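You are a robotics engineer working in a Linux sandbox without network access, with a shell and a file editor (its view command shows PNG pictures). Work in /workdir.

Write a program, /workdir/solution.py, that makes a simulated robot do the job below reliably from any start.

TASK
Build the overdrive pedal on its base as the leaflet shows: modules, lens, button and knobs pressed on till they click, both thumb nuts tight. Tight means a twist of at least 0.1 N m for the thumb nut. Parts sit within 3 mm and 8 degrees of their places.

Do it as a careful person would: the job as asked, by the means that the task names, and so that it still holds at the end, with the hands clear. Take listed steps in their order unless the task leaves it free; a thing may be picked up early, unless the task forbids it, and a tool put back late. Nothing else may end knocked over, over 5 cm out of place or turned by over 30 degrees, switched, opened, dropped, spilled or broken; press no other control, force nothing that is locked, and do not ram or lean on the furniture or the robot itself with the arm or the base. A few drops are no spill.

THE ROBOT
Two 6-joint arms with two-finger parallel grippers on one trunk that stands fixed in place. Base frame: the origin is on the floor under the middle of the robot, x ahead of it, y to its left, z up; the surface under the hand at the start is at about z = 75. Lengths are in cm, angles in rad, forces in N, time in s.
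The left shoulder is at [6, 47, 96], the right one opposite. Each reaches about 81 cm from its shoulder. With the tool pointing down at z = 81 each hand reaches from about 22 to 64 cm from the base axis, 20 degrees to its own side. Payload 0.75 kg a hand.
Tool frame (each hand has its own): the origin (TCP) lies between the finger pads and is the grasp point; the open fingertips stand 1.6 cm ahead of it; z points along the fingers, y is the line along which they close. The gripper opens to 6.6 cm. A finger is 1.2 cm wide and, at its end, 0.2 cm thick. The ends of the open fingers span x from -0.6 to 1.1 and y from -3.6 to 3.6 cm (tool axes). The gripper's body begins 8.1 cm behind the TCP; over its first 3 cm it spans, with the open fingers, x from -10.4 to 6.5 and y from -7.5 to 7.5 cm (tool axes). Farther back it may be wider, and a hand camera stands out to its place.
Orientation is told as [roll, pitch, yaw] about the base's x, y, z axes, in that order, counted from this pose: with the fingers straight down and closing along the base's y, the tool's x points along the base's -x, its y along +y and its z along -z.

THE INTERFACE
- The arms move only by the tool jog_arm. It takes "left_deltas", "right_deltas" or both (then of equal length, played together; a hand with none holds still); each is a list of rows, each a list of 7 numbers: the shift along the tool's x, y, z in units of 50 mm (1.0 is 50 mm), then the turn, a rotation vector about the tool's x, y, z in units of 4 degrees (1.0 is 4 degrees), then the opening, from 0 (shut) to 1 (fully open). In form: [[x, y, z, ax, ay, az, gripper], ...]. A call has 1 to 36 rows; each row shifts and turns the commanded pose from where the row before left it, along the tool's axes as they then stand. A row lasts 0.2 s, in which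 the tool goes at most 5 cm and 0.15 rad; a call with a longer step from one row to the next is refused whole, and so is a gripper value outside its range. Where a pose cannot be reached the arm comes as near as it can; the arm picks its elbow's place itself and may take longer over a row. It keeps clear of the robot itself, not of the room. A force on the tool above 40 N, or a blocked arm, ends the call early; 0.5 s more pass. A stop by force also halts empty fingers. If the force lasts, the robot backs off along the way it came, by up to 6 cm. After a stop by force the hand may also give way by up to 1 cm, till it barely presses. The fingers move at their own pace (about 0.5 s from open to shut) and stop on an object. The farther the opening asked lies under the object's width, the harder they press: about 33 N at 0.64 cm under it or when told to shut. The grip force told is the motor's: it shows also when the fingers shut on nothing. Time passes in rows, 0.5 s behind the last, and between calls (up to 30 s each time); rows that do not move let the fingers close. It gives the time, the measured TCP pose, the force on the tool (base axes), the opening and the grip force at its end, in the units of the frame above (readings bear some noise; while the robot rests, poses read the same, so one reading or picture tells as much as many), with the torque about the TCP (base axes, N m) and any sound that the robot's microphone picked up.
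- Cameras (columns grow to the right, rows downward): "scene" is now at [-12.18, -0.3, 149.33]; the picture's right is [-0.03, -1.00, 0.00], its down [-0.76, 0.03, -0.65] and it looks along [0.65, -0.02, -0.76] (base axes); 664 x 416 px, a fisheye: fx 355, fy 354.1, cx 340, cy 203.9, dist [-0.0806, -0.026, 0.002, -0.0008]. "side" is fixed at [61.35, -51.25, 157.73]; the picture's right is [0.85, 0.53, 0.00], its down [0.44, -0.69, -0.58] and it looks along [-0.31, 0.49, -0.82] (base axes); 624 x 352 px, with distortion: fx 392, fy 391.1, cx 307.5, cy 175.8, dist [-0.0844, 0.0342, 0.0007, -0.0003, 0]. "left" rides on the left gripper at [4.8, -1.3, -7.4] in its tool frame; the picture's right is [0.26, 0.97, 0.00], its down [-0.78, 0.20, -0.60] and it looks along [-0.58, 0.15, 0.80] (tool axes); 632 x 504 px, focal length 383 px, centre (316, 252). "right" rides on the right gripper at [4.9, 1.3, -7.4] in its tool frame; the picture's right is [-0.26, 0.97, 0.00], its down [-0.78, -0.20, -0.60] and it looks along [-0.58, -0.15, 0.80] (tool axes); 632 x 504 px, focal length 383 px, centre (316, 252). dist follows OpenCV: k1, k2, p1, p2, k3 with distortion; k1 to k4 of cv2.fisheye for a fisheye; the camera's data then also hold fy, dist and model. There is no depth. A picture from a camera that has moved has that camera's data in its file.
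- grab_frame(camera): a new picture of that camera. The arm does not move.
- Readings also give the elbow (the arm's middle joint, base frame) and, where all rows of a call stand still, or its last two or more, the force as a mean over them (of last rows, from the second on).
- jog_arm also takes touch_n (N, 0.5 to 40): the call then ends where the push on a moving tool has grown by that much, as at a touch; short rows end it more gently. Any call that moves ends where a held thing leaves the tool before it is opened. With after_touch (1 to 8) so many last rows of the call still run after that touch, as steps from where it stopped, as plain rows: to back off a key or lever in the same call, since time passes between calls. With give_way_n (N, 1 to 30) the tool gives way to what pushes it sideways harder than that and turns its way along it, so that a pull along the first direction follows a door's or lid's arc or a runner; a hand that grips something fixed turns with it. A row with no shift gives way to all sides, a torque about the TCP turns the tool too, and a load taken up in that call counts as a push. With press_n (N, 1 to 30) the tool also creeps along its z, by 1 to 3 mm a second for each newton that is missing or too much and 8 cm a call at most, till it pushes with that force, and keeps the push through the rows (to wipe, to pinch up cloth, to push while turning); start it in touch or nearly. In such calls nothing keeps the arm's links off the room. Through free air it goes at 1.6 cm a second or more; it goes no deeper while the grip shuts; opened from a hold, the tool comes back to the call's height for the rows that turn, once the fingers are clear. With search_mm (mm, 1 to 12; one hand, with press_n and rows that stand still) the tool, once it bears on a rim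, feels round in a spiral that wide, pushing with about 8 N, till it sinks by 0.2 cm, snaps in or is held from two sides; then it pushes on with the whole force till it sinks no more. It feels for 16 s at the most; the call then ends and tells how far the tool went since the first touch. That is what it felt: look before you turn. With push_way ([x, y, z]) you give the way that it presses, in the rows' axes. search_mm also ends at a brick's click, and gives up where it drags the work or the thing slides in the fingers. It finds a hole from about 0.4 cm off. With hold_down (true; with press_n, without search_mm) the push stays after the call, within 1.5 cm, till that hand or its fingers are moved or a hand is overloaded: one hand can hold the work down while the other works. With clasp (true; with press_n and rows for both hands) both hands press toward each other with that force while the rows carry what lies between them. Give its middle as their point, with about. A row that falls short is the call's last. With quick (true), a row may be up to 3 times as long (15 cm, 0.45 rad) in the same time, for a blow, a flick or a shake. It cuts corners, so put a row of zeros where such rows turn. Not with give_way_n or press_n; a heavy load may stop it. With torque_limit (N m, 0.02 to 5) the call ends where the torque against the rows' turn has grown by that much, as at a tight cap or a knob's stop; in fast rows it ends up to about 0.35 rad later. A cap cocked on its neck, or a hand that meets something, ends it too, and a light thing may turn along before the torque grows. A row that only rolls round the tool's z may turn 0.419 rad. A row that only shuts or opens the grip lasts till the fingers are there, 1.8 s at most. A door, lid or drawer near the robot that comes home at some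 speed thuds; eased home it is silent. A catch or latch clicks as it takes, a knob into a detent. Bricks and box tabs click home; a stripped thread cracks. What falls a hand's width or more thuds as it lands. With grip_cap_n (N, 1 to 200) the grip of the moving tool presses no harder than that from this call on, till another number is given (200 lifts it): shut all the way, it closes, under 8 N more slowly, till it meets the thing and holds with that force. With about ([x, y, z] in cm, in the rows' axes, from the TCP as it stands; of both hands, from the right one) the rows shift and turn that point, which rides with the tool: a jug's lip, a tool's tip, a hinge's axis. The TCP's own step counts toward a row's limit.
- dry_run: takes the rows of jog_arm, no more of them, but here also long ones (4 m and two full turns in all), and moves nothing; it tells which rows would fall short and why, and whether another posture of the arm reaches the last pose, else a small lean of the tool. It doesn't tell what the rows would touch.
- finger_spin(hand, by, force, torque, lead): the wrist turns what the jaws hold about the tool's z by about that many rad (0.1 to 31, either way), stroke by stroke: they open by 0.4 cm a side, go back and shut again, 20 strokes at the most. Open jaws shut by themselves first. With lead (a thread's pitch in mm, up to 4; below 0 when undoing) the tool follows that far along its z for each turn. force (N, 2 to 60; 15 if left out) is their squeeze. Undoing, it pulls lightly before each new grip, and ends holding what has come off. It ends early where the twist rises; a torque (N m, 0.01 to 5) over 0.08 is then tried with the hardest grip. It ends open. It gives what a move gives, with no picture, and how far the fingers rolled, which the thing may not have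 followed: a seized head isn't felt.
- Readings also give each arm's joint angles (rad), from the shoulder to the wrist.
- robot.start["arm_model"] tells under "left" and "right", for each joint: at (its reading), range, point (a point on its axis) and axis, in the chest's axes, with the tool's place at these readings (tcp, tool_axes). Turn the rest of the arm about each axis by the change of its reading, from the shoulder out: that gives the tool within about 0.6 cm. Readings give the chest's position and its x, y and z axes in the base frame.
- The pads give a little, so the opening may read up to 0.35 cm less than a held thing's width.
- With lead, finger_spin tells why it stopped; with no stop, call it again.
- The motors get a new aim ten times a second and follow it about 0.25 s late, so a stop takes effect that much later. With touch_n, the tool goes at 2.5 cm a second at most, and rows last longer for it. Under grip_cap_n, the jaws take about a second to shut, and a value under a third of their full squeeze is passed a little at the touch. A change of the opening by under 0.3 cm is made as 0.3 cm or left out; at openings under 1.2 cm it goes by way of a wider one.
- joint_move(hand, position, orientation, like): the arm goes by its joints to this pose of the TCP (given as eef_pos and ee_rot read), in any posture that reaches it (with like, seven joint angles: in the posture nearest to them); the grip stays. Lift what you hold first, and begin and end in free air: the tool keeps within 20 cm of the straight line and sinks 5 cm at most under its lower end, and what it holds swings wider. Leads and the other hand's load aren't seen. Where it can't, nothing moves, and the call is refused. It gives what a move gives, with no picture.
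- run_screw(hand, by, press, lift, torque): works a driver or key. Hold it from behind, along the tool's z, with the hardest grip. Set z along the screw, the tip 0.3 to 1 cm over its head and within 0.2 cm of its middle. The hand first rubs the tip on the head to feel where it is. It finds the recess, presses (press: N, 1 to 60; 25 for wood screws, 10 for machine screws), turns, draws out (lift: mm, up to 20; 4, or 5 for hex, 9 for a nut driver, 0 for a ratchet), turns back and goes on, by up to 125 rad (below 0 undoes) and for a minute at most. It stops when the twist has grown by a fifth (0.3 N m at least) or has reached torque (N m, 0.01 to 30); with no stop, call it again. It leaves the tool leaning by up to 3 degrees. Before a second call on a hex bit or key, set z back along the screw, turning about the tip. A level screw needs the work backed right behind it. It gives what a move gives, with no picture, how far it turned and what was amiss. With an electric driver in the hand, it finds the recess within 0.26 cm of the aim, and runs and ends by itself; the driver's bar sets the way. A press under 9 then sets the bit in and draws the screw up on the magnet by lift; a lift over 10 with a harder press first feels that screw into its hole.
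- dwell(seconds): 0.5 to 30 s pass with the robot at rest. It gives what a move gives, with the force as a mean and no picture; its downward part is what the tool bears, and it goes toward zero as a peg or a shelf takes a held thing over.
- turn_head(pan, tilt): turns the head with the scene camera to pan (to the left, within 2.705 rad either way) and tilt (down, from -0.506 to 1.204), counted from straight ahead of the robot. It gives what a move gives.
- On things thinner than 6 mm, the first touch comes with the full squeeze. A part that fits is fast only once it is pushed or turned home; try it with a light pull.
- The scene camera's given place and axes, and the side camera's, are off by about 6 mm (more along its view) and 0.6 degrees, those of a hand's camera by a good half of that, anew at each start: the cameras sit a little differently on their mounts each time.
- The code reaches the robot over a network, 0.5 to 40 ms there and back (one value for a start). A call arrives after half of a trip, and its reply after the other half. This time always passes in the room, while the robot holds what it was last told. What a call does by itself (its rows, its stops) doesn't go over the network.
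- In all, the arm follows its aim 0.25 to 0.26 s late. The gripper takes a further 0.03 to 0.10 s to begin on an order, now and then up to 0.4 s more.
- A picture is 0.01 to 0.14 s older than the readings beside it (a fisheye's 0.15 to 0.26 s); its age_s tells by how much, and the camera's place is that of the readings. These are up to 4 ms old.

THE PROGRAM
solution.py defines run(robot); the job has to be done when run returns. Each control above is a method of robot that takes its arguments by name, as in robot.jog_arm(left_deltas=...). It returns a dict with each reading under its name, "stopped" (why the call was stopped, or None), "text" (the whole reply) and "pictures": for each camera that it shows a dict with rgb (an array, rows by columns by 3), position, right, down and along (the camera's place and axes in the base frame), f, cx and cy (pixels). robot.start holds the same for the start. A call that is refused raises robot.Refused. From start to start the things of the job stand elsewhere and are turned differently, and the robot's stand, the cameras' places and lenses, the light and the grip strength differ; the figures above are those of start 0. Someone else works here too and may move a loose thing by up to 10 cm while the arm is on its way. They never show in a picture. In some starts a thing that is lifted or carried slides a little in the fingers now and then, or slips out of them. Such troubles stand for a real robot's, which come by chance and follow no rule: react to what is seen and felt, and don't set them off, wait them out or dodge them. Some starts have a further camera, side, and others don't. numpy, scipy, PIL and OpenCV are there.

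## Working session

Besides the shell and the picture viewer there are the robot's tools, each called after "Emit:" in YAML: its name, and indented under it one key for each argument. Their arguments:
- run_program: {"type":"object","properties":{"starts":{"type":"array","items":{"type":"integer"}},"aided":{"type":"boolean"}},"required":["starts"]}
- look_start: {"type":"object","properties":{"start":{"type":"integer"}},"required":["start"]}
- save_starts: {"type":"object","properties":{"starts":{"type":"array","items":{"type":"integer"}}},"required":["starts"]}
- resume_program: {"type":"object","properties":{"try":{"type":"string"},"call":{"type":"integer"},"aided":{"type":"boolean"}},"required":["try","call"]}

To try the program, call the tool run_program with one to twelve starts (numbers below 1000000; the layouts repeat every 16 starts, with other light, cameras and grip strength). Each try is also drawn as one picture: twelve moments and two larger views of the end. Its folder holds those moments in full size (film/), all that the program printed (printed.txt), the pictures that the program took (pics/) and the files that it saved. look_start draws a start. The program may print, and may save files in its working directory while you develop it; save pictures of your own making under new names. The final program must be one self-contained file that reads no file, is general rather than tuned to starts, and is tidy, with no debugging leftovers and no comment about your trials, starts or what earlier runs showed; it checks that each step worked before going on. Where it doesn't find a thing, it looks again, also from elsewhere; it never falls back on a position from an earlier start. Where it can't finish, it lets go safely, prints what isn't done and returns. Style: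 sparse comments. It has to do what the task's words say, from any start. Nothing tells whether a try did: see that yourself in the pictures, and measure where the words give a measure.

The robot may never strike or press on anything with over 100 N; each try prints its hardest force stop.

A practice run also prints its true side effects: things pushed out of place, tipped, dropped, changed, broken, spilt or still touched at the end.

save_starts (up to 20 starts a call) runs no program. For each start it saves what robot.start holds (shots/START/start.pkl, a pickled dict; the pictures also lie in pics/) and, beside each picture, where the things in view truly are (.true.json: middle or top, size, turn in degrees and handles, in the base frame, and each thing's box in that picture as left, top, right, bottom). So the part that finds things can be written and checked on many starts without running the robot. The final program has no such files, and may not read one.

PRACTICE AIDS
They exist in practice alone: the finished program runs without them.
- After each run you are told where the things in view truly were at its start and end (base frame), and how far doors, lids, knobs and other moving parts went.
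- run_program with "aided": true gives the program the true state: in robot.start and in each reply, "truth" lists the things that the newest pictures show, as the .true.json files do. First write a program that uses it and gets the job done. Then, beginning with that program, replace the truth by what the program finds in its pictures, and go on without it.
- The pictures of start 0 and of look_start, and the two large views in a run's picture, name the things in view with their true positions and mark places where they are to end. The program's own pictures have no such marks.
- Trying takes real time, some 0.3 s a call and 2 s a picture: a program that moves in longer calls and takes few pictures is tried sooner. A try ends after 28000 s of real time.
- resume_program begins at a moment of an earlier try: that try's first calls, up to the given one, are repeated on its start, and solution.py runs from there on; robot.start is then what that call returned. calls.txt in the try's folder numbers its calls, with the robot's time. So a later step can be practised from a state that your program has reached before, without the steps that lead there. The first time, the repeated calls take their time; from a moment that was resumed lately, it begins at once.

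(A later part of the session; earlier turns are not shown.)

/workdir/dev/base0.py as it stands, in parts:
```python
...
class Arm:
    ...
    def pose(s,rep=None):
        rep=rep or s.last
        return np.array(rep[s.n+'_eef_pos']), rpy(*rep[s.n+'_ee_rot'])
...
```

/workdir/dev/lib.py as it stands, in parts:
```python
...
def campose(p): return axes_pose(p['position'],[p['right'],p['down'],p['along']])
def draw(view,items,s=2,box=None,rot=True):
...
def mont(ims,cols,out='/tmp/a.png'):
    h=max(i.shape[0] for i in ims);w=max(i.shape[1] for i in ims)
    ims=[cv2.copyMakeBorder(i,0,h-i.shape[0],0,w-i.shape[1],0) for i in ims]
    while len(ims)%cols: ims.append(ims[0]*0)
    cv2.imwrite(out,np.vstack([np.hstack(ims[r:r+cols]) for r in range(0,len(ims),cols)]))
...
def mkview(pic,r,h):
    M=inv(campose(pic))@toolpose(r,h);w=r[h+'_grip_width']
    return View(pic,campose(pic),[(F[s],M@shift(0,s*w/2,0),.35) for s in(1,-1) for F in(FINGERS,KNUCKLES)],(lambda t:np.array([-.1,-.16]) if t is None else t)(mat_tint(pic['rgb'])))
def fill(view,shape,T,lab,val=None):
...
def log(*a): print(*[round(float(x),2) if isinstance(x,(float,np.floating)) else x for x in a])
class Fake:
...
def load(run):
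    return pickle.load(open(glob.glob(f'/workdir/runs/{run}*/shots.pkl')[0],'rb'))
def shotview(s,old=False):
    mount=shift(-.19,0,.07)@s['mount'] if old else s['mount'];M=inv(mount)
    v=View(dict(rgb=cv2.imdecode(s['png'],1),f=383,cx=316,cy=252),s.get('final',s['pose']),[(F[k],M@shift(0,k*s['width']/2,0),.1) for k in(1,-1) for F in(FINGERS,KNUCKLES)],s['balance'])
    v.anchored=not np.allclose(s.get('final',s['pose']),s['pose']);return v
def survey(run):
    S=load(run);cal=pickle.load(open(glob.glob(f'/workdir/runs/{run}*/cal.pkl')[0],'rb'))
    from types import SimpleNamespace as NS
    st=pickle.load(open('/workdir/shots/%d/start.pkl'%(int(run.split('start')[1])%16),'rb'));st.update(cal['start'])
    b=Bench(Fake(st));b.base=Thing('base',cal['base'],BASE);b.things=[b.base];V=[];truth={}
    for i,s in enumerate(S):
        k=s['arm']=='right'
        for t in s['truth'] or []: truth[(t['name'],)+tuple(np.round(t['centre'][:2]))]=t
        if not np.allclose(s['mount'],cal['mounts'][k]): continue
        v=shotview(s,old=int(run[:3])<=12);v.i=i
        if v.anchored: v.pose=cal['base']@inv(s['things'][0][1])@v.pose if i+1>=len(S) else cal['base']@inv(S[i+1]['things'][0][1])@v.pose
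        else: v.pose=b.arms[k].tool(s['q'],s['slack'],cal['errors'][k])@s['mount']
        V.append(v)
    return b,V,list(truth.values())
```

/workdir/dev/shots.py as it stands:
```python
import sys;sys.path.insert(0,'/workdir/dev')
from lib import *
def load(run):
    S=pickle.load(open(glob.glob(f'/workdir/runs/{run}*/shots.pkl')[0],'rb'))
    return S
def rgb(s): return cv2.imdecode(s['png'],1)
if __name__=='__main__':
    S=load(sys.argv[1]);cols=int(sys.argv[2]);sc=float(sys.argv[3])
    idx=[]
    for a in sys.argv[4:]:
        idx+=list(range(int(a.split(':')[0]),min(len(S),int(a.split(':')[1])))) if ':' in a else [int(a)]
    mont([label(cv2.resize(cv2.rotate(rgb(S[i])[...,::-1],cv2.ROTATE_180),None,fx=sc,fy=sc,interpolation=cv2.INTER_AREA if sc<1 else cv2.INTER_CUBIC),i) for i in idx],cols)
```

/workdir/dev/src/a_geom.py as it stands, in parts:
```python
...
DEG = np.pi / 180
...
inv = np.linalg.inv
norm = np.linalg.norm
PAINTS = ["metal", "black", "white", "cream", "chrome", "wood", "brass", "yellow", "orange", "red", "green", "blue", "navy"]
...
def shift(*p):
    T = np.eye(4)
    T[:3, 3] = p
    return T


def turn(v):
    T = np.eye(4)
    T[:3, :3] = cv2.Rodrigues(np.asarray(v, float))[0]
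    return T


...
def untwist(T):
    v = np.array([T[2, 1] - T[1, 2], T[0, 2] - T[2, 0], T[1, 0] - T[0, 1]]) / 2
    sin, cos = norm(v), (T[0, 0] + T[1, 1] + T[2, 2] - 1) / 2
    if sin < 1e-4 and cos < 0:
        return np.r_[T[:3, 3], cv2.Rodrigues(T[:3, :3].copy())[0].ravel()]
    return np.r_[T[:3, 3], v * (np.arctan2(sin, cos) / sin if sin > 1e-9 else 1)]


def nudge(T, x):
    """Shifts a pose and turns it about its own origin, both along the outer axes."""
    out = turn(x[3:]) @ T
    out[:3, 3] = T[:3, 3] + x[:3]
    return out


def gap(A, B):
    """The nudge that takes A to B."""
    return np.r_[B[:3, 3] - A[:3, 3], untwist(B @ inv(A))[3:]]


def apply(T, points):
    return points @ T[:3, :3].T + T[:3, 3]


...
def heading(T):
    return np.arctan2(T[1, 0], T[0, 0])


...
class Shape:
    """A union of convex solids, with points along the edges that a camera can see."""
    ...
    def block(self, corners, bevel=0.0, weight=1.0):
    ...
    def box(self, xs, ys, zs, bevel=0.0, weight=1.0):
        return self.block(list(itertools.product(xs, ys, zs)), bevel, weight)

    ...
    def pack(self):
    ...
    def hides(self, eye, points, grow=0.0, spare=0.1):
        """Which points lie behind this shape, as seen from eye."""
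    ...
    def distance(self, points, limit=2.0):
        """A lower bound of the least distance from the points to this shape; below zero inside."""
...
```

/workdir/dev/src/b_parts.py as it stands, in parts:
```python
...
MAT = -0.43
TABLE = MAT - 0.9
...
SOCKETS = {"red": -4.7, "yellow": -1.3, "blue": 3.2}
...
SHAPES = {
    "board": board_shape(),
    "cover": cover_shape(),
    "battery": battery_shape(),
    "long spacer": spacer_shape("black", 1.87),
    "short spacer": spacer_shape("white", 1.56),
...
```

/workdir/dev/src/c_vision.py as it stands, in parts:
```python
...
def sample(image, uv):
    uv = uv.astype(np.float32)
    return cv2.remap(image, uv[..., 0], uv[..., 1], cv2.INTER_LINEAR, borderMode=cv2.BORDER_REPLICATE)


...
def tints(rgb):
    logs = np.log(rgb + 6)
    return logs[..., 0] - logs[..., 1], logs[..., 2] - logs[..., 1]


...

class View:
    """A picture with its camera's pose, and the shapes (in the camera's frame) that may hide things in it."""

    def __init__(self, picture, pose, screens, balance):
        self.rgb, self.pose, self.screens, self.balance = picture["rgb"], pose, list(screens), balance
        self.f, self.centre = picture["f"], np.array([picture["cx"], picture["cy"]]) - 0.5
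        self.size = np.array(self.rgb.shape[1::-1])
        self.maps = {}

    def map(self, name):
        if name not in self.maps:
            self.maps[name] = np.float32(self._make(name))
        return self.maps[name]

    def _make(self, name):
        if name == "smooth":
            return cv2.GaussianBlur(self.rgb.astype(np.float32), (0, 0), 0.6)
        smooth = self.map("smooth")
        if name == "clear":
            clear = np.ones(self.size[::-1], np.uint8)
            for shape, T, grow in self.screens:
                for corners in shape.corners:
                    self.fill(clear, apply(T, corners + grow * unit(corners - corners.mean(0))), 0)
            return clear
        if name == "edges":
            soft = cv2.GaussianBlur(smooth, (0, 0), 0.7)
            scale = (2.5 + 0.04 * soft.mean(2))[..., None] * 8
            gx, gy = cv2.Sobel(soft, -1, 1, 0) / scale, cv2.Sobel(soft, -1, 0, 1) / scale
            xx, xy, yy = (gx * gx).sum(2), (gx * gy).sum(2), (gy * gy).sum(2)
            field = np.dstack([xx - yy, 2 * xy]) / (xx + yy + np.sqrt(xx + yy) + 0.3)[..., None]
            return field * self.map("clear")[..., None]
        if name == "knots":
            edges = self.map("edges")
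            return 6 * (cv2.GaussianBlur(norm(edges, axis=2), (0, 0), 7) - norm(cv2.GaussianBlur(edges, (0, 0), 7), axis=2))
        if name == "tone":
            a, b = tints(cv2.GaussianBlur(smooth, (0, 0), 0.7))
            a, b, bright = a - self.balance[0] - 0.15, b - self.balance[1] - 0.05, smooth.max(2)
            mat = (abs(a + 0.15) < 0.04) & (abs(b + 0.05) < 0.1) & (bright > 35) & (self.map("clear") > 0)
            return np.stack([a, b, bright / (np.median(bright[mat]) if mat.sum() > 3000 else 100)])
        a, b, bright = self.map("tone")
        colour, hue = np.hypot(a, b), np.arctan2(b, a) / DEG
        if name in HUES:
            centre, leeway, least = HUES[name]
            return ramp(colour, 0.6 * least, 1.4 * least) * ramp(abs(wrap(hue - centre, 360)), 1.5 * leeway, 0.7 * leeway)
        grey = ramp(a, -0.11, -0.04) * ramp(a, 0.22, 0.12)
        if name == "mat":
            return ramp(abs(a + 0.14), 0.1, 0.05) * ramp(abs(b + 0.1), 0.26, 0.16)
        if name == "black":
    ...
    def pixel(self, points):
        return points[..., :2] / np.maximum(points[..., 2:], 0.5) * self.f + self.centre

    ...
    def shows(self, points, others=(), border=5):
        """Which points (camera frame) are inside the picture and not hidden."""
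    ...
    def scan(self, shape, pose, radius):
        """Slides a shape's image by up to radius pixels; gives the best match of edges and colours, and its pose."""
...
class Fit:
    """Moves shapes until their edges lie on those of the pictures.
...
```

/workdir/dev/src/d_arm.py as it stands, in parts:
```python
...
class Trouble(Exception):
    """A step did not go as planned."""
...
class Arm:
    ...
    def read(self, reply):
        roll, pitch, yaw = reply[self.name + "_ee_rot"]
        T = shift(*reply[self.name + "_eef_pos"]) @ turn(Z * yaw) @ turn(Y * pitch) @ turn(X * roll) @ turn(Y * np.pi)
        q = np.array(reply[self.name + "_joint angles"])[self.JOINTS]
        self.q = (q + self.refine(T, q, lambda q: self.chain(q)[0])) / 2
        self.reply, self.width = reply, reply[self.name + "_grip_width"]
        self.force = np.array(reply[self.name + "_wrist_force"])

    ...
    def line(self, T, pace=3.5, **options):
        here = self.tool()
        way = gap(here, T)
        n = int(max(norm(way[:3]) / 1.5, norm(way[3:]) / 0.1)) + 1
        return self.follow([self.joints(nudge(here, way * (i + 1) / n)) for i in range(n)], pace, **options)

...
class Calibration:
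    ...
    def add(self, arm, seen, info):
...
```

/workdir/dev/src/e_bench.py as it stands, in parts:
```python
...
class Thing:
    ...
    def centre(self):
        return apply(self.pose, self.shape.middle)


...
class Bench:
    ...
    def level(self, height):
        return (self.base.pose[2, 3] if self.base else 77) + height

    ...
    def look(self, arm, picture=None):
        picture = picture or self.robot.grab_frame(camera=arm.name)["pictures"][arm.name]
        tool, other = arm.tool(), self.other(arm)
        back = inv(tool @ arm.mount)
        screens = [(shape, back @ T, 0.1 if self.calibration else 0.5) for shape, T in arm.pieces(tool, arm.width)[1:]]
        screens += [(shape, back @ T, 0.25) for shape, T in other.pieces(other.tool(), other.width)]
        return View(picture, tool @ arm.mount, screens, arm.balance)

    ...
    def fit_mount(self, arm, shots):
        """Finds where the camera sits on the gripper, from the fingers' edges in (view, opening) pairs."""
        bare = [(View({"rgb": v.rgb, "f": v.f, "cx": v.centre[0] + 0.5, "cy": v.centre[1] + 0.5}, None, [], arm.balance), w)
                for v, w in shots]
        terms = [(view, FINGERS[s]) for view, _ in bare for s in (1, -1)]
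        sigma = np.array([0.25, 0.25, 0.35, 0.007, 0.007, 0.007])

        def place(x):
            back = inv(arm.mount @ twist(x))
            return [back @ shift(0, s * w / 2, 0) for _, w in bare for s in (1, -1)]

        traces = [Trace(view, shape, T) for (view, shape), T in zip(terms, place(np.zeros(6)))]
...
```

View /tmp/a.png

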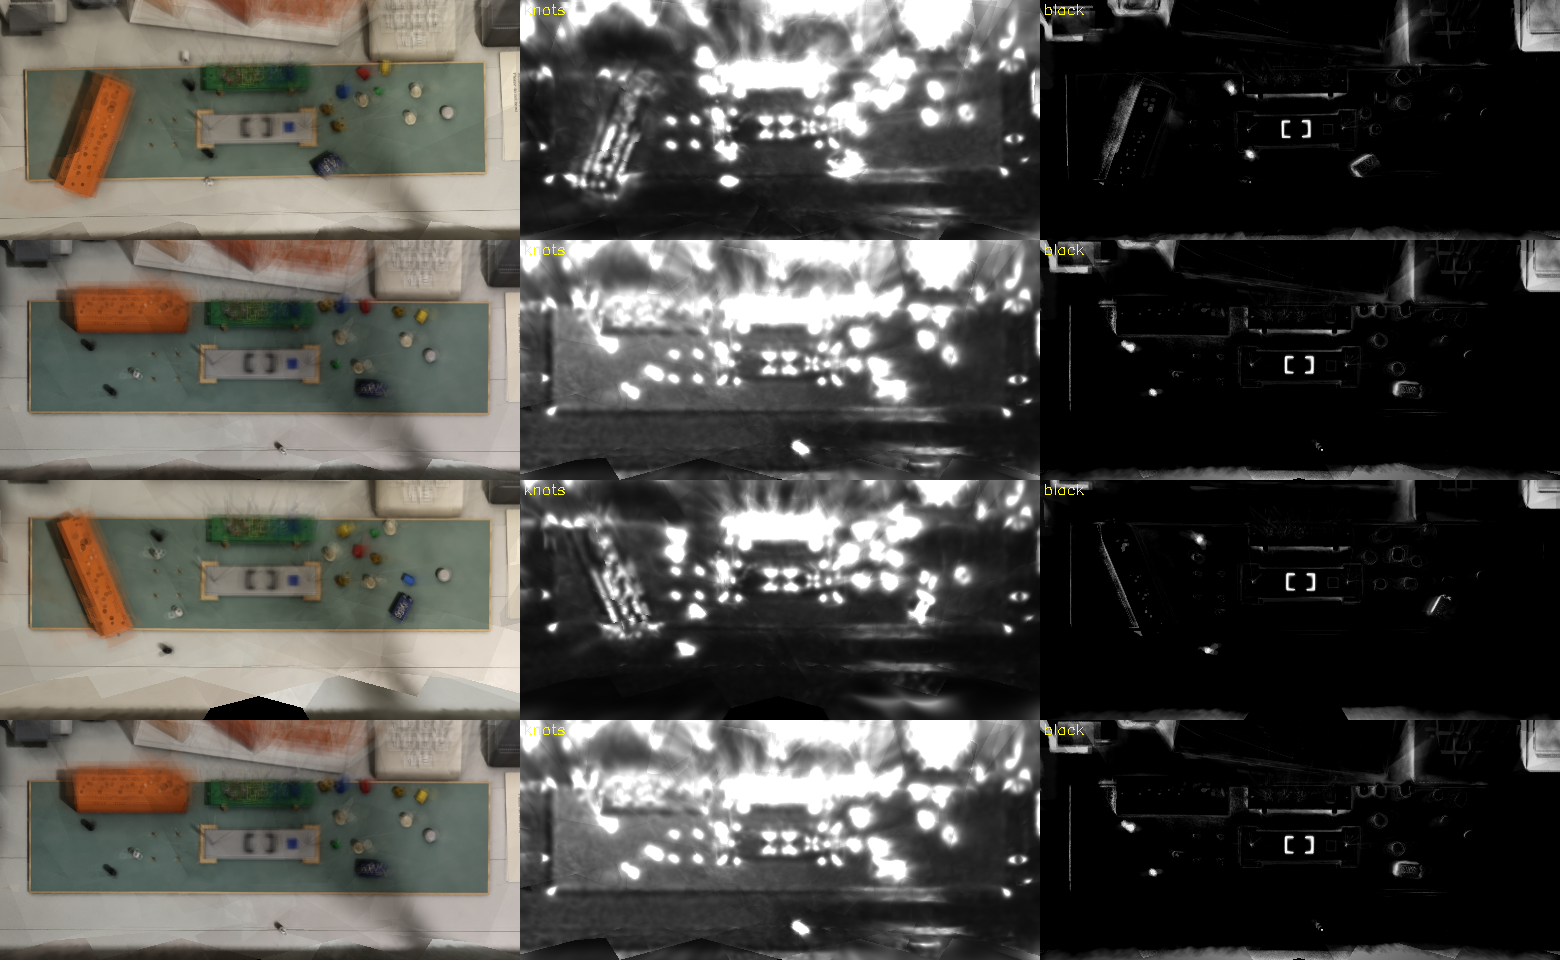

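```bash
cd /workdir; sed -i "s#runs/{run}\*/#runs/{run}/#g; s#runs/{run}/shots.pkl')\[0\]#runs/{run if \"start\" in run else run+\"*\"}/shots.pkl')[0]#" dev/lib.py dev/shots.py; sed -i '/^def load/,+2d' dev/shots.py; python - <<'E'
import sys;sys.path.insert(0,'/workdir/dev')
from lib import *
import json
seen=set()
for i in range(16):
    for f in glob.glob(f'/workdir/shots/{i}/pics/*.true.json'):
        d=json.load(open(f));d=d if isinstance(d,list) else d.get('things',d)
        for t in d:
            k=(i,t['name'],tuple(t['centre']))
            if k not in seen and (t.get('tilt') not in(0,90) or ('module' in t['name'] and t['tilt']!=90) or ('module' not in t['name'] and t['tilt'])): print(i,t['name'],t['centre'],t['size'],t['yaw'],t['tilt'],t['foot_top_z'])
            seen.add(k)
E
python - <<'E'
import sys;sys.path.insert(0,'/workdir/dev')
from lib import *
ims=[]
for run in ('012_start5','012_start2','012_start1','012_start11'):
    b,V,truth=survey(run);c=np.array(truth[0]['centre'])+b.base.pose[:3,3]-[round((b.base.pose[0,3]-2.7)/5)*5+2.7,0,76.33]
    L=[]
    for v in V:
        P=apply(inv(v.pose),c[None]+np.array([[0,0,0],[2,0,0],[-2,0,0],[0,2,0],[0,-2,0]]))
        if v.shows(P,border=20).all(): L.append((P[0,2],v,v.pixel(P[0])))
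    for d,v,u in sorted(L,key=lambda a:a[0])[:4]:
        r=int(383*3.6/d);ims.append(cv2.resize(cv2.rotate(cv2.getRectSubPix(v.rgb[...,::-1].copy(),(2*r,2*r),tuple(map(float,u))),cv2.ROTATE_180),(240,240),interpolation=cv2.INTER_CUBIC))
mont(ims,8)
E
```

```text
0 tone module [53.8, -21.0, 76.6] [1.2, 2.0, 1.4] -96.0 0 [75.9, 77.3]
3 tone module [53.8, -26.0, 76.6] [1.2, 2.0, 1.4] -96.0 0 [75.9, 77.3]
3 tone module [53.8, -16.0, 76.6] [1.2, 2.0, 1.4] -87.0 0 [75.9, 77.3]
5 short spacer [57.5, 13.9, 75.6] [1.2, 1.2, 1.6] 84.0 90 [74.8, 76.4]
5 tone module [53.8, -26.0, 76.6] [1.2, 2.0, 1.4] -96.0 0 [75.9, 77.3]
6 short spacer [36.5, 8.6, 75.6] [1.2, 1.2, 1.6] 94.0 90 [74.8, 76.4]
7 tone module [53.8, -6.0, 76.6] [1.2, 2.0, 1.4] -82.0 0 [75.9, 77.3]
9 tone module [53.8, -1.0, 76.6] [1.2, 2.0, 1.4] -87.0 0 [75.9, 77.3]
11 tone module [53.8, -21.0, 76.6] [1.2, 2.0, 1.4] -82.0 0 [75.9, 77.3]
11 tone module [53.8, -16.0, 76.6] [1.2, 2.0, 1.4] -87.0 0 [75.9, 77.3]
12 short spacer [36.7, 8.9, 75.6] [1.2, 1.2, 1.6] -132.0 90 [74.7, 76.4]
12 tone module [58.8, -6.0, 76.6] [1.2, 2.0, 1.4] -87.0 0 [75.9, 77.3]
14 long spacer [31.9, 15.6, 75.6] [1.2, 1.2, 1.9] 70.0 90 [74.8, 76.4]
15 tone module [53.8, -11.0, 76.6] [1.2, 2.0, 1.4] -96.0 0 [75.9, 77.3]
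15 tone module [53.8, -1.0, 76.6] [1.2, 2.0, 1.4] -87.0 0 [75.9, 77.3]
```

View /tmp/a.png

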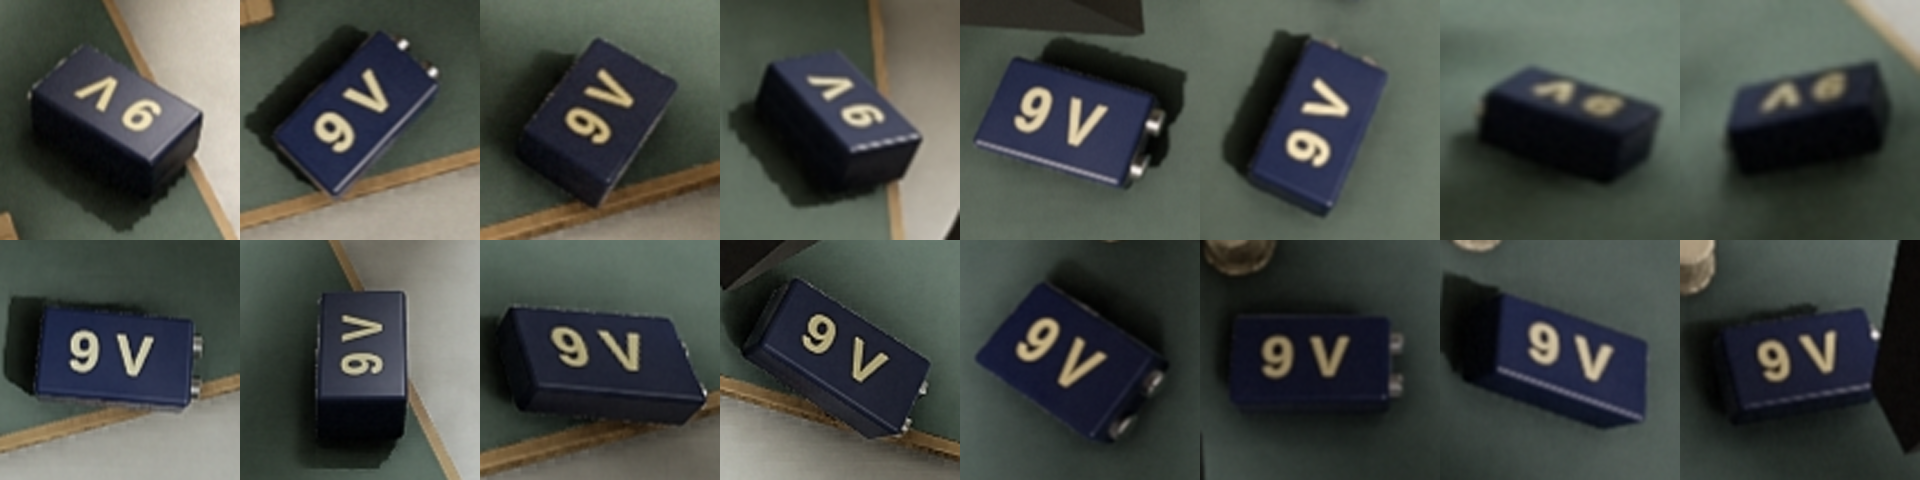

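```bash
cd /workdir; python - <<'E'
p='dev/src/c_vision.py';s=open(p).read()
a=s.index("class View:");b=s.index("    def map(self, name):")
s=s[:a]+'''class View:
    """A picture with its camera's pose, and the shapes (in the camera's frame) that may hide things in it."""

    def __init__(self, rgb, f, centre, pose, screens, balance):
        self.rgb, self.f, self.centre, self.pose, self.screens, self.balance = rgb, f, centre, pose, screens, balance
        self.size = np.array(rgb.shape[1::-1])
        self.maps, self.whole, self.light, self.doubt = {}, self, None, 0.15

    def cut(self, low, high, shrink=1):
        """A part of the picture, or a smaller copy, as a view of its own."""
        low = np.clip(low, 0, self.size - 16).astype(int)
        high = np.clip(high, low + 16, self.size).astype(int)
        rgb = cv2.resize(self.rgb[low[1]:high[1], low[0]:high[0]], None, fx=1 / shrink, fy=1 / shrink, interpolation=cv2.INTER_AREA)
        part = View(rgb, self.f / shrink, (self.centre - low + 0.5) / shrink - 0.5, self.pose, self.screens, self.balance)
        part.whole, part.doubt = self.whole, self.doubt
        return part

    def around(self, point, radius):
        p = apply(inv(self.pose), point)
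        reach = 1.3 * radius * self.f / max(p[2] - radius / 2, 2) + 12
        return self.cut(self.pixel(p) - reach, self.pixel(p) + reach)

    def brightness(self):
        """How bright the mat is in the whole picture."""
        if self.light is None:
            small = self.cut((0, 0), self.size, 4)
            (a, b), bright = np.array(tints(small.map("smooth"))) - self.balance[:, None, None], small.rgb.max(2)
            mat = (abs(a) < 0.04) & (abs(b) < 0.1) & (bright > 35) & (small.map("clear") > 0)
            self.light = np.median(bright[mat]) if mat.sum() > 200 else 90
        return self.light

'''+s[b:]
a=s.index('        if name == "knots":');b=s.index('        a, b, bright = self.map("tone")')
s=s[:a]+'''        if name == "knots":
            edges, blur = self.map("edges"), self.f / 55
            return 6 * (cv2.GaussianBlur(norm(edges, axis=2), (0, 0), blur) - norm(cv2.GaussianBlur(edges, (0, 0), blur), axis=2))
        if name == "tone":
            a, b = tints(cv2.GaussianBlur(smooth, (0, 0), 0.7))
            return np.stack([a - self.balance[0] - 0.15, b - self.balance[1] - 0.05, smooth.max(2) / self.whole.brightness()])
'''+s[b:]
open(p,'w').write(s)

p='dev/src/e_bench.py';s=open(p).read()
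s=s.replace('''        return View(picture, tool @ arm.mount, screens, arm.balance)''','''        centre = np.array([picture["cx"], picture["cy"]]) - 0.5
        return View(picture["rgb"], picture["f"], centre, tool @ arm.mount, screens, arm.balance)''')
s=s.replace('''        bare = [(View({"rgb": v.rgb, "f": v.f, "cx": v.centre[0] + 0.5, "cy": v.centre[1] + 0.5}, None, [], arm.balance), w)
                for v, w in shots]''','''        bare = [(View(v.rgb, v.f, v.centre, None, [], arm.balance), w) for v, w in shots]''')
open(p,'w').write(s)
p='dev/lib.py';s=open(p).read()
s=s.replace("View(dict(rgb=cv2.imdecode(s['png'],1),f=383,cx=316,cy=252),","View(cv2.imdecode(s['png'],1),383,np.array([315.5,251.5]),")
s=s.replace("return View(pic,campose(pic),","return View(pic['rgb'],383,np.array([315.5,251.5]),campose(pic),")
s=s.replace("s['pose']);return v","s['pose']);v.doubt=.05 if v.anchored else .15;return v")
s=s.replace("    return b,V,list(truth.values())","""    real=shift(round((cal['base'][0,3]-2.7)/5)*5+2.7,round(cal['base'][1,3]/5)*5,76.33)@turn(-Z*90*DEG)
    return b,V,[(n,cal['base']@inv(real)@T) for n,T in map(truthpose,truth.values())]""")
s=s.replace("b=Bench(Fake(st));","b=Finder(Fake(st));")
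open(p,'w').write(s)
E
cat >> dev/src/b_parts.py <<'E'


class Kind:
    """What there is to know of a sort of part: the turns that leave it the same, and the ways it can lie."""

    def __init__(self, name, count=1, spins=1, flips=False, lies=True):
        self.name, self.count, self.shape, self.round = name, count, SHAPES[name].pack(), spins > 2
        self.paint = PAINTS[self.shape.paints[0]]
        self.same = [turn(Z * 2 * np.pi * i / spins) @ turn(X * np.pi * flip) for flip in range(1 + flips) for i in range(spins)]
        self.size = self.shape.high.max(0) - self.shape.low.min(0)
        self.rests = []
        for R in [np.eye(4)] + [turn(v * np.pi / 2) for v in (Y, X, 2 * X, -X, -Y) if lies]:
            if all(norm(R[2, :3] - (other @ S)[2, :3]) > 0.1 for other, _ in self.rests for S in self.same):
                period = 2 * np.pi / sum((R @ S @ inv(R))[2, 2] > 0.99 for S in self.same)
                self.rests.append((shift(0, 0, -apply(R, np.vstack(self.shape.corners))[:, 2].min()) @ R, period))


KINDS = {kind.name: kind for kind in [
    Kind("cover", lies=False), Kind("board", lies=False), Kind("battery"), Kind("knob", 3, 24), Kind("button", 1, 24),
    Kind("nut", 2, 24), Kind("lens", 1, 24), *(Kind(paint + " module", 1, 2, True) for paint in SOCKETS),
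    Kind("long spacer", 2, 24, True), Kind("short spacer", 2, 24, True)]}
E
cat > dev/src/f_find.py <<'E'


# ---------------------------------------------------------------- finding the parts

class Chart:
    """Top views of the bench: how much the pictures agree that a colour lies at some height over each spot."""
    CELL = 0.2

    def __init__(self, bench, views, height, names, hiding=()):
        self.frame = bench.base.pose @ turn(Z * np.pi / 2)
        self.grid = np.stack(np.meshgrid(np.arange(-24, 18, self.CELL), np.arange(-52, 52, self.CELL), [0], indexing="ij"), -1)[:, :, 0]
        self.points = apply(self.frame, self.grid)
        self.points[..., 2] = bench.surface(self.points) + height
        self.weight, sums = 0, dict.fromkeys(names, 0)
        for view in views:
            small, back = view.cut((0, 0), view.size, 2), inv(view.pose)
            P = np.float32(apply(back, self.points))
            uv = small.pixel(P)
            weight = sample(small.map("clear"), uv) * ((uv > 1) & (uv < small.size - 2)).all(-1) * (P[..., 2] > 4)
            for thing in hiding:
                some = weight > 0
                weight[some] *= ~thing.shape.hides(apply(inv(thing.pose), view.pose[:3, 3]), apply(inv(thing.pose), self.points[some]))
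            weight *= (20 / np.maximum(norm(P, axis=-1), 20)) ** 3
            self.weight = self.weight + weight
            sums = {name: total + weight * sample(small.map(name), uv) for name, total in sums.items()}
        self.votes = {name: total / (self.weight + 0.1) for name, total in sums.items()}

    def peaks(self, name, length, width, least, most):
        """Spots and headings at which a patch of this size stands out."""
        n = int((length / 2 + 1.2) / self.CELL)
        u, v = np.mgrid[-n:n + 1, -n:n + 1] * self.CELL
        yaws, scores = np.arange(0, np.pi, 0.8 / length if length > 3 else 4), []
        for yaw in yaws:
            out = np.maximum(abs(u * np.cos(yaw) + v * np.sin(yaw)) - length / 2, abs(v * np.cos(yaw) - u * np.sin(yaw)) - width / 2)
            body, ring = out < -0.15, (out > 0.5) & (out < 1.1)
            scores.append(cv2.filter2D(self.votes[name], -1, body / body.sum() - 0.7 * ring / ring.sum()))
        score, near = np.max(scores, axis=0), int(width / self.CELL) * 2 + 1
        spots = np.argwhere((score == cv2.dilate(score, np.ones((near, near)))) & (score > least))
        return [(self.points[i, j], heading(self.frame) + yaws[np.argmax([s[i, j] for s in scores])])
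                for i, j in sorted(spots, key=lambda spot: -score[tuple(spot)])[:most]]


class Finder(Bench):
    def surface(self, points):
        """The height of what a part at these spots rests on."""
        if self.mat is None:
            return self.level(MAT) + 0 * points[..., 2]
        p = apply(inv(self.mat.pose), points)[..., :2]
        on = ((p > self.mat.shape.low[0, :2]) & (p < self.mat.shape.high[0, :2])).all(-1)
        return np.where(on, self.level(MAT), self.level(TABLE))

    def find_mat(self, views):
        """Measures the mat, and sets out the zone behind it that the hands keep out of."""
        chart = Chart(self, views, 0, ["mat"])
        green = chart.votes["mat"] > 0.6
        xs, ys = chart.grid[green.sum(1) * Chart.CELL > 25, 0, 0], chart.grid[0, green.sum(0) * Chart.CELL > 8, 1]
        if len(xs) < 50 or len(ys) < 100:
            raise Trouble("the mat was not made out")
        near, far, right, left = xs.min() - 0.55, xs.max() + 0.55, ys.min() - 0.55, ys.max() + 0.55
        self.mat = Thing("mat", chart.frame, Shape("wood", 50).box((near, far), (right, left), (TABLE, MAT)))
        low, tall = ([(far + x, y, z) for x, z in side for y in (-70, 70)] for side in (
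            [(0.2, TABLE), (0.2, 1.8), (25, 9.5), (25, TABLE)], [(5, TABLE), (15, 42), (30, 42), (30, TABLE)]))
        self.things += [self.mat, Thing("low clutter", chart.frame, Shape("white", 500).block(low)),
                        Thing("tall clutter", chart.frame, Shape("white", 500).block(tall))]
        self.wall = np.inf
        log('mat', near, far, right, left)

    def in_way(self, view, thing=None):
        back = inv(view.pose)
        return [(t.shape, back @ t.pose, 0) for t in self.things if t is not thing and t.kind in KINDS and t.pose is not None]

    def best_views(self, views, centre, radius, most, thing=None):
        """Cuts from those views that show a spot best."""
        probes, ranks = centre + radius * 0.7 * np.array([0 * X, X, Y, -X, -Y, Z * 0.3]), []
        for view in views:
            P = apply(inv(view.pose), probes)
            share = view.shows(P).mean()
            share = share and view.shows(P, self.in_way(view, thing) if radius < 5 else ()).mean()
            ranks.append(share ** 3 / max(norm(P[0]), 15) * (share > 0.4))
        return [views[i].around(centre, radius + 0.6) for i in np.argsort(ranks)[::-1][:most] if ranks[i] > 0]

    def refit(self, shape, pose, views, sigma, reach=(5, 3)):
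        """Fits one shape to several views, each of which may be a little off; gives the pose and how well it fits."""
        def place(x):
            return [inv(view.pose) @ shift(*x[6 + 3 * i:9 + 3 * i]) @ nudge(pose, x[:6]) for i, view in enumerate(views)]

        fit = Fit([(view, shape) for view in views], place, np.r_[sigma, np.repeat([view.doubt for view in views], 3)], reach)
        match = [view.scan(shape, view.pose @ T, 1)[0] for view, T in zip(views, fit.poses)]
        strain = (fit.x[6:] ** 2 / np.repeat([view.doubt for view in views], 3) ** 2).mean()
        score = np.average(np.add(fit.support, match), weights=np.add(fit.seen, 1e-6)) / 2 - 0.02 * min(strain, 5)
        return nudge(pose, fit.x[:6]), score

    def judge(self, kind, spot, views, yaw=None):
        """The best way in which a part of this kind could lie near a spot: its score and pose."""
        shape, results = kind.shape, []
        floors = set(self.surface(spot + 0.7 * np.array([X, Y, -X, -Y])))
        floors = {self.level(MAT), self.level(MAT + 1)} if kind.name == "board" else floors
        for (rest, period), floor in itertools.product(kind.rests, floors):
            if yaw is None or rest[2, 2] < 0.5:
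                yaws = np.arange(0, period - 0.01, min(0.5 / shape.radius, 0.3))
            else:
                yaws = yaw + np.add.outer([0, np.pi], np.array([-0.4, 0, 0.4]) / shape.radius).ravel()
            guesses = []
            for a in yaws:
                pose = shift(*spot[:2], floor) @ turn(Z * a) @ rest
                hits = [view.scan(shape, pose, int(0.55 * view.f / norm(view.pose[:3, 3] - spot))) for view in views[:3]]
                pose[:3, 3] = np.median([T[:3, 3] for _, T in hits], axis=0)
                guesses.append((np.mean([score for score, _ in hits]), pose))
            results += sorted(guesses, key=lambda guess: -guess[0])[:1 + (period > 4)]
        results.sort(key=lambda guess: -guess[0])
        best = -1, None
        for rough, pose in results[:4]:
            if rough > max(results[0][0] - 0.15, 0.3):
                pose, score = self.refit(shape, pose, views, [0.3, 0.3, 0.04, 0.01, 0.01, 0.15])
                score -= 0.03 * (pose[2, 2] < 0.5 and len(kind.same) % 24 + len(kind.same) != 8)
                log('   ', kind.name, pose[:3, 3], pose[2, :3].round(), rough, score) if VERBOSE else 0
                best = max(best, (score, pose), key=lambda guess: guess[0])
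        return best

    def taken(self, point, but=None):
        return any(t is not but and t.kind != "mat" and "clutter" not in t.kind and t.pose is not None
                   and t.shape.distance(apply(inv(t.pose), point[None]), 1) < 0.25 for t in self.things)

    def find(self, wanted, views):
        """Gives a pose to as many of these things as the views show."""
        for big in (True, False):
            kinds = [kind for kind in KINDS.values() if (kind.size[0] > 10) == big and any(t.kind == kind.name for t in wanted)]
            if not kinds:
                continue
            hiding = [t for t in self.things if t.kind == "cover" and t.pose is not None]
            chart = Chart(self, views, 0.7 + big, {kind.paint for kind in kinds} | {"knots"}, hiding)
            found = []
            for kind in kinds:
                length, width = sorted(kind.size[:2], reverse=True)
                seeds = chart.peaks(kind.paint, length, width, 0.15, kind.count + 6 - 5 * big)
                if not big:
                    seeds += [s for s in chart.peaks("knots", 1.4, 1.4, 0.15, 60) if self.surface(s[0]) < self.level(MAT - 0.1)
                              and "spacer" in kind.name and all(norm(s[0] - p) > 0.5 for p, _ in seeds)]
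                for spot, yaw in seeds:
                    cuts = [] if self.taken(spot) else self.best_views(views, spot, kind.shape.radius, 5)
                    if len(cuts) > 1:
                        found.append((*self.judge(kind, spot, cuts, yaw if length > 3 else None), kind))
            for score, pose, kind in sorted(found, key=lambda f: -f[0]):
                thing = next((t for t in wanted if t.kind == kind.name and t.pose is None), None)
                free = pose is not None and not self.taken(apply(pose, kind.shape.middle))
                if free and score > 0.3: log('found' if thing and score > 0.5 else '  rival', kind.name, score, pose[:3, 3], pose[2, :3].round(1))
                if thing and score > 0.5 and free:
                    thing.pose = pose
E
cat > dev/t_find.py <<'E'
import sys,time;sys.path.insert(0,'/workdir/dev')
from lib import *
import lib
lib.VERBOSE='-v' in sys.argv
for run in [a for a in sys.argv[1:] if a[0]!='-']:
    b,V,truth=survey(run);t0=time.time();b.find_mat(V)
    W=[Thing(k.name,None) for k in KINDS.values() for _ in range(k.count)];b.things+=W
    b.find(W,V);print('time',round(time.time()-t0));out=[]
    for t in W:
        if t.pose is None: out.append('MISSING '+t.kind);continue
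        c=[(norm(T[:3,3]-t.pose[:3,3]),T) for n,T in truth if n.split()[-1]==t.kind.split()[-1]]
        d,T=min(c,key=lambda a:a[0]);ang=min(norm(untwist(inv(t.pose@S)@T)[3:]) for S in KINDS[t.kind].same)
        if KINDS[t.kind].round: ang=np.arccos(min(1,abs(t.pose[:3,2]@T[:3,2]) if 'spacer' in t.kind else t.pose[:3,2]@T[:3,2]))
        out.append(f'{t.kind[:7]} {d*10:.0f}mm {ang/DEG:.0f}d'+('  <<<' if d>.35 or ang>.15 else ''))
    print(run,' | '.join(out))
E
python dev/t_find.py 012_start5
```

```text
mat -9.75 12.55 -45.75 45.75
found cover 0.98 [39.708 32.315 76.02 ] [0. 0. 1.]
found board 0.82 [51.393  0.806 76.927] [ 0. -0.  1.]
found yellow module 1.06 [ 53.606 -25.138  76.713] [ 0. -0.  1.]
found long spacer 1.05 [50.047 13.587 76.916] [-0. -0.  1.]
found nut 1.05 [ 42.051 -15.356  76.612] [-0.  0.  1.]
found red module 1.03 [ 52.603 -20.734  76.596] [-1. -0.  0.]
found nut 1.03 [ 45.326 -13.301  76.607] [-0.  0.  1.]
found knob 0.97 [ 47.453 -20.656  76.888] [ 0. -0.  1.]
found blue module 0.97 [ 48.953 -16.424  76.586] [-1. -0. -0.]
found lens 0.97 [ 49.119 -23.719  76.51 ] [ 0. -0. -1.]
found long spacer 0.96 [36.809  9.659 76.919] [0. 0. 1.]
found button 0.96 [ 44.876 -37.492  76.602] [ 0. -0.  1.]
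found short spacer 0.92 [31.518  9.919 75.839] [-0. -0.  1.]
found knob 0.91 [ 49.339 -31.29   76.876] [ 0. -0.  1.]
found knob 0.91 [ 43.984 -30.186  76.863] [-0. -0.  1.]
found battery 0.71 [ 34.803 -13.259  76.778] [ 0. -0.  1.]
  rival blue module 0.58 [41.926 -5.796 76.683] [-1.  0. -0.]
found short spacer 0.54 [ 60.764 -30.834  75.69 ] [-1. -0.  0.]
  rival short spacer 0.5 [55.416 14.742 75.694] [-1. -0. -0.]
  rival short spacer 0.5 [ 56.069 -22.851  75.703] [-1. -0. -0.]
  rival short spacer 0.47 [ 56.801 -48.728  75.687] [-1.  0. -0.]
  rival long spacer 0.42 [ 59.359 -45.623  75.686] [-1. -0. -0.]
  rival short spacer 0.38 [ 59.782 -15.506  75.877] [-0.  0.  1.]
  rival nut 0.37 [48.931 -5.75  76.622] [-0.  0.  1.]
  rival short spacer 0.36 [ 25.181 -33.606  75.669] [-1.  0. -0.]
  rival knob 0.36 [ 56.081 -37.918  76.197] [-1.  0.  0.]
  rival nut 0.31 [48.462  8.215 76.605] [ 0. -0.  1.]
time 19
012_start5 cover 0mm 0d | board 1mm 1d | battery 0mm 1d | knob 0mm 0d | knob 54mm 0d  <<< | knob 0mm 0d | button 1mm 0d | nut 0mm 0d | nut 0mm 0d | lens 1mm 180d  <<< | red mod 1mm 1d | yellow  0mm 1d | blue mo 0mm 2d | long sp 0mm 0d | long sp 0mm 0d | short s 1mm 0d | short s 457mm 90d  <<<
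```

```bash
cd /workdir; cat > dev/t_crop.py <<'E'
import sys,time;sys.path.insert(0,'/workdir/dev')
from lib import *
import lib
lib.VERBOSE=True
ims=[]
for arg in sys.argv[1:]:
    run,name,k=arg.split(':');b,V,truth=survey(run);b.find_mat(V)
    T=[T for n,T in truth if n==name][int(k)];sh=SHAPES[name if name!='module' else 'red module'].pack()
    cuts=b.best_views(V,T[:3,3],sh.radius,6)
    P,sc=b.refit(sh,T,cuts,[.3,.3,.04,.01,.01,.15]);print(arg,gap(T,P),sc)
    for v in cuts:
        s=270/max(v.size);ims.append(draw(v,[],s));ims.append(draw(v,[(sh,inv(v.pose)@P)],s))
mont(ims,6)
E
python dev/t_crop.py "012_start5:short spacer:1" 012_start5:lens:0
```

```text
mat -9.75 12.55 -45.75 45.75
012_start5:short spacer:1 [ 0.155  0.106  0.014 -0.001  0.     0.123] 0.4193121598085763
mat -9.75 12.55 -45.75 45.75
012_start5:lens:0 [ 0.021  0.014  0.017  0.004 -0.003  0.029] 0.9582593270889189
```

View /tmp/a.png

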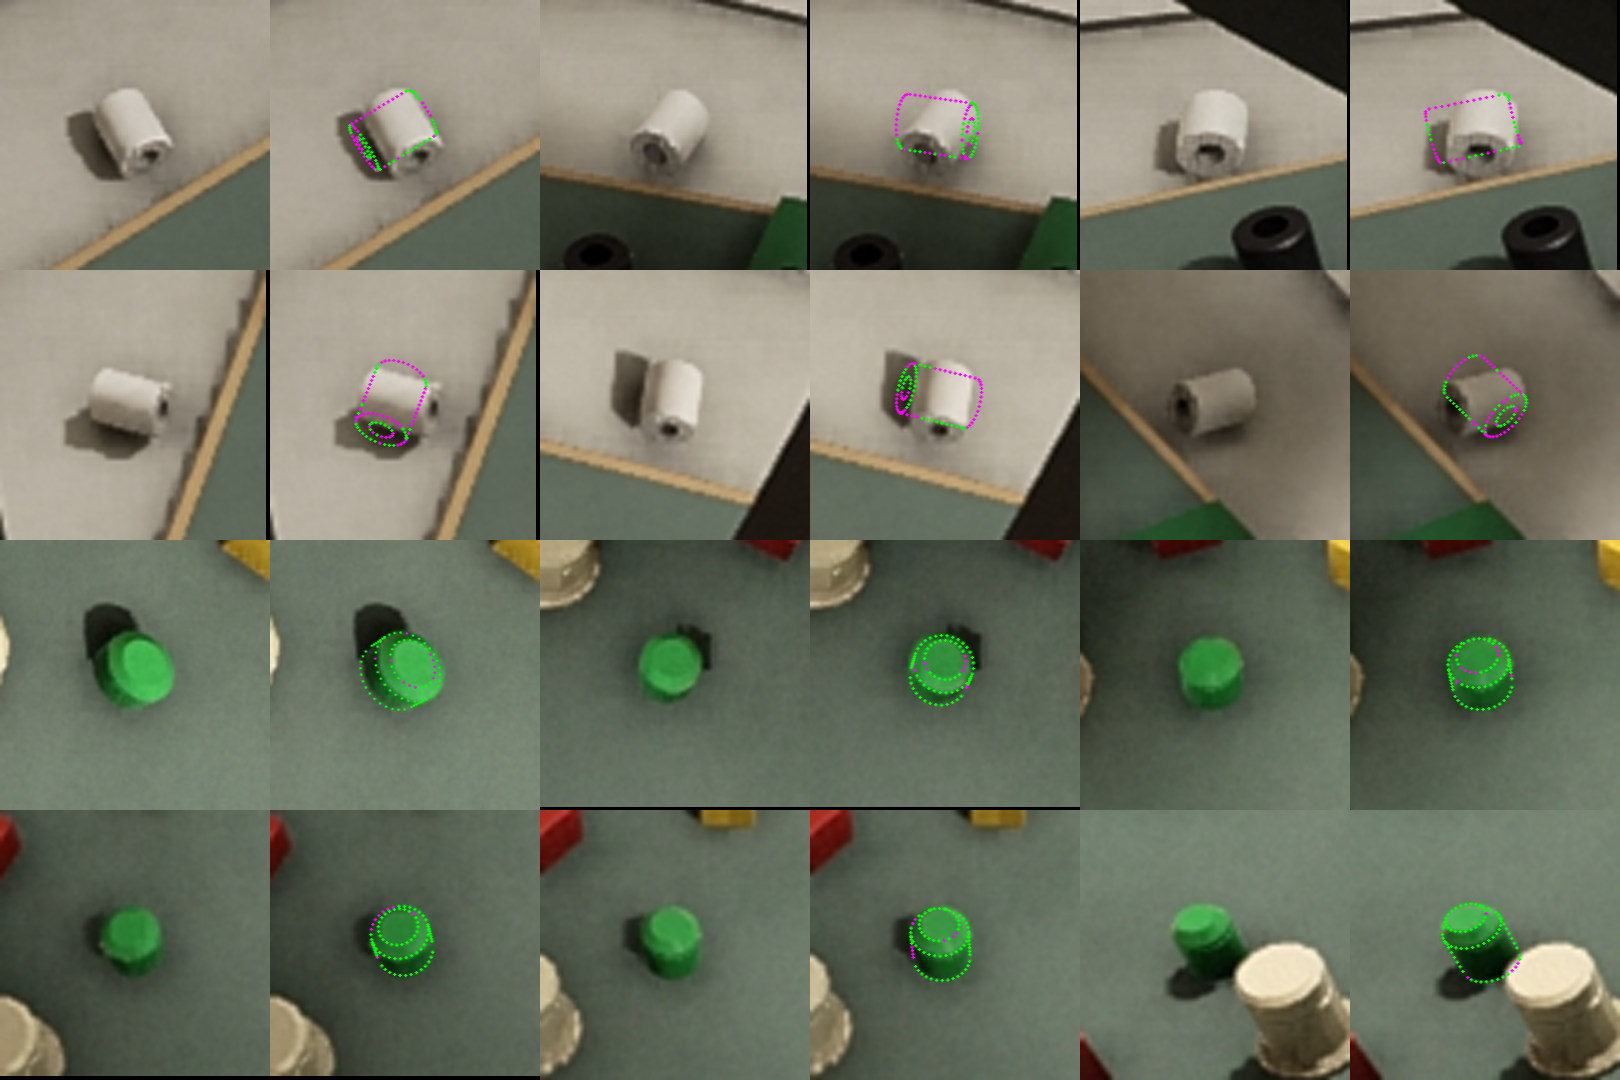

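```bash
cd /workdir; cat dev/dimfit.py; python - <<'E'
import sys;sys.path.insert(0,'/workdir/dev')
from lib import *
ims=[]
for run in ('012_start5','012_start2','012_start1','012_start11'):
    b,V,truth=survey(run);T=truth[0][1];sh=SHAPES['battery'].pack()
    cuts=b.best_views(V,T[:3,3],sh.radius,4);P,sc=b.refit(sh,T,cuts,[.3,.3,.04,.01,.01,.15]);print(gap(T,P),sc)
    u,v=np.meshgrid(np.arange(-3,3,.0125),np.arange(2,-2,-.0125));G=apply(P,np.stack([u,v,0*u+.85],-1))
    im=np.uint8(np.mean([sample(c.map('smooth'),c.pixel(apply(inv(c.pose),G))) for c in cuts],0))[...,::-1].copy()
    for k in np.arange(-3,3,.5): cv2.line(im,(int((k+3)*80),0),(int((k+3)*80),320),(0,90,0) if k else (0,0,200));cv2.line(im,(0,int((2-k)*80)),(480,int((2-k)*80)),(0,90,0) if k else (0,0,200))
    ims.append(im)
mont(ims,4)
E
```

```text
from lib import *
def dimfit(build,dims,sig,groups,rounds=(12,8,5,3,2,2),verbose=True):
    """build(dims)->dict name->Shape; groups: list of dict(terms=[(view,name)],place,sigma,x). Schur over group params."""
    keys=list(sig);d0=dict(dims);dims=dict(dims)
    for reach in rounds:
        S=build(dims);Sd=[build({**dims,k:dims[k]+1e-3}) if k!='zoom' else S for k in keys]
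        H=np.diag([sig[k]**-2. for k in keys]);b=np.array([(d0[k]-dims[k])/sig[k]**2 for k in keys]);sup=[]
        for g in groups:
            for v,n in g['terms']: v.f=383*dims.get('zoom',1)
            F=Fit([(v,S[n]) for v,n in g['terms']],g['place'],g['sigma'],(reach,),g.get('x'));g['x']=F.x;g['fit']=F;sup+=F.support
            backs=[inv(T) for T in F.poses]
            chain=slope(lambda y:np.array([untwist(B@T) for B,T in zip(backs,g['place'](y))]),F.x)[1]
            n=len(F.x);A=np.zeros((n+len(keys),)*2);r=np.zeros(n+len(keys));A[:n,:n]=np.diag(np.array(g['sigma'])**-2.);r[:n]=-F.x/np.array(g['sigma'])**2
            for (v,nm),t,T,C in zip(g['terms'],F.traces,F.poses,chain):
                if not len(t.uv): continue
                miss,J,trust=t.pull(T,max(.8,reach*.35));eye=inv(T)[:3,3];P0=S[nm].outline(eye)[0];Jd=np.zeros((len(miss),len(keys)))
                for i,k in enumerate(keys):
                    if k=='zoom': Jd[:,i]=((t.uv-v.centre)*t.normal).sum(1);continue
                    P1=Sd[i][nm].outline(eye)[0]
                    if len(P1)!=len(P0): continue
                    dP=(P1-P0)[t.index]/1e-3
                    if abs(dP).max()>20:
                        from scipy.spatial import cKDTree
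                        dP=(P1[cKDTree(P1).query(P0[t.index])[1]]-P0[t.index])/1e-3;dP[abs(dP).max(1)>20]=0
                    Jd[:,i]=(J[:,:3]*dP).sum(1)
                JJ=np.c_[J@C,Jd];W=JJ.T*(t.weight*trust/.5);A+=W@JJ;r+=W@miss
            K=A[n:,:n]@inv(A[:n,:n]);H+=A[n:,n:]-K@A[:n,n:];b+=r[n:]-K@r[:n];g['K']=K
        st=inv(H)@b
        for g in groups: g['x']=g['x']-g['K'].T@st
        for k,s in zip(keys,st): dims[k]+=s
        if verbose: print(reach,'support',np.mean(sup).round(3),'step',abs(st).max().round(3))
    sd=np.sqrt(np.diag(inv(H)))
    print(' '.join(f'{k}={dims[k]:.3f}' +(f'(±{s:.2f})' if s>.012 else '') for k,s in zip(keys,sd)))
    return dims
[ 0.005 -0.003 -0.048 -0.011  0.005  0.005] 0.7191970991233694
[ 0.038  0.069 -0.081  0.014 -0.     0.004] 0.7778860063829935Traceback (most recent call last):
  File "<stdin>", line 5, in <module>
  File "/workdir/dev/lib.py", line 63, in survey
    return b,V,[(n,cal['base']@inv(real)@T) for n,T in map(truthpose,truth.values())]
                                                       ~~~^^^^^^^^^^^^^^^^^^^^^^^^^^
  File "/workdir/dev/lib.py", line 35, in truthpose
    n=t['name'].split()[-1];n={'spacer':t['name']}.get(n,n);T=shift(*t['centre'])@turn(Z*t['yaw']*DEG)@turn(Y*t['tilt']*DEG)
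                                                                                         ~^^^^^^^
KeyError: 'yaw'
```

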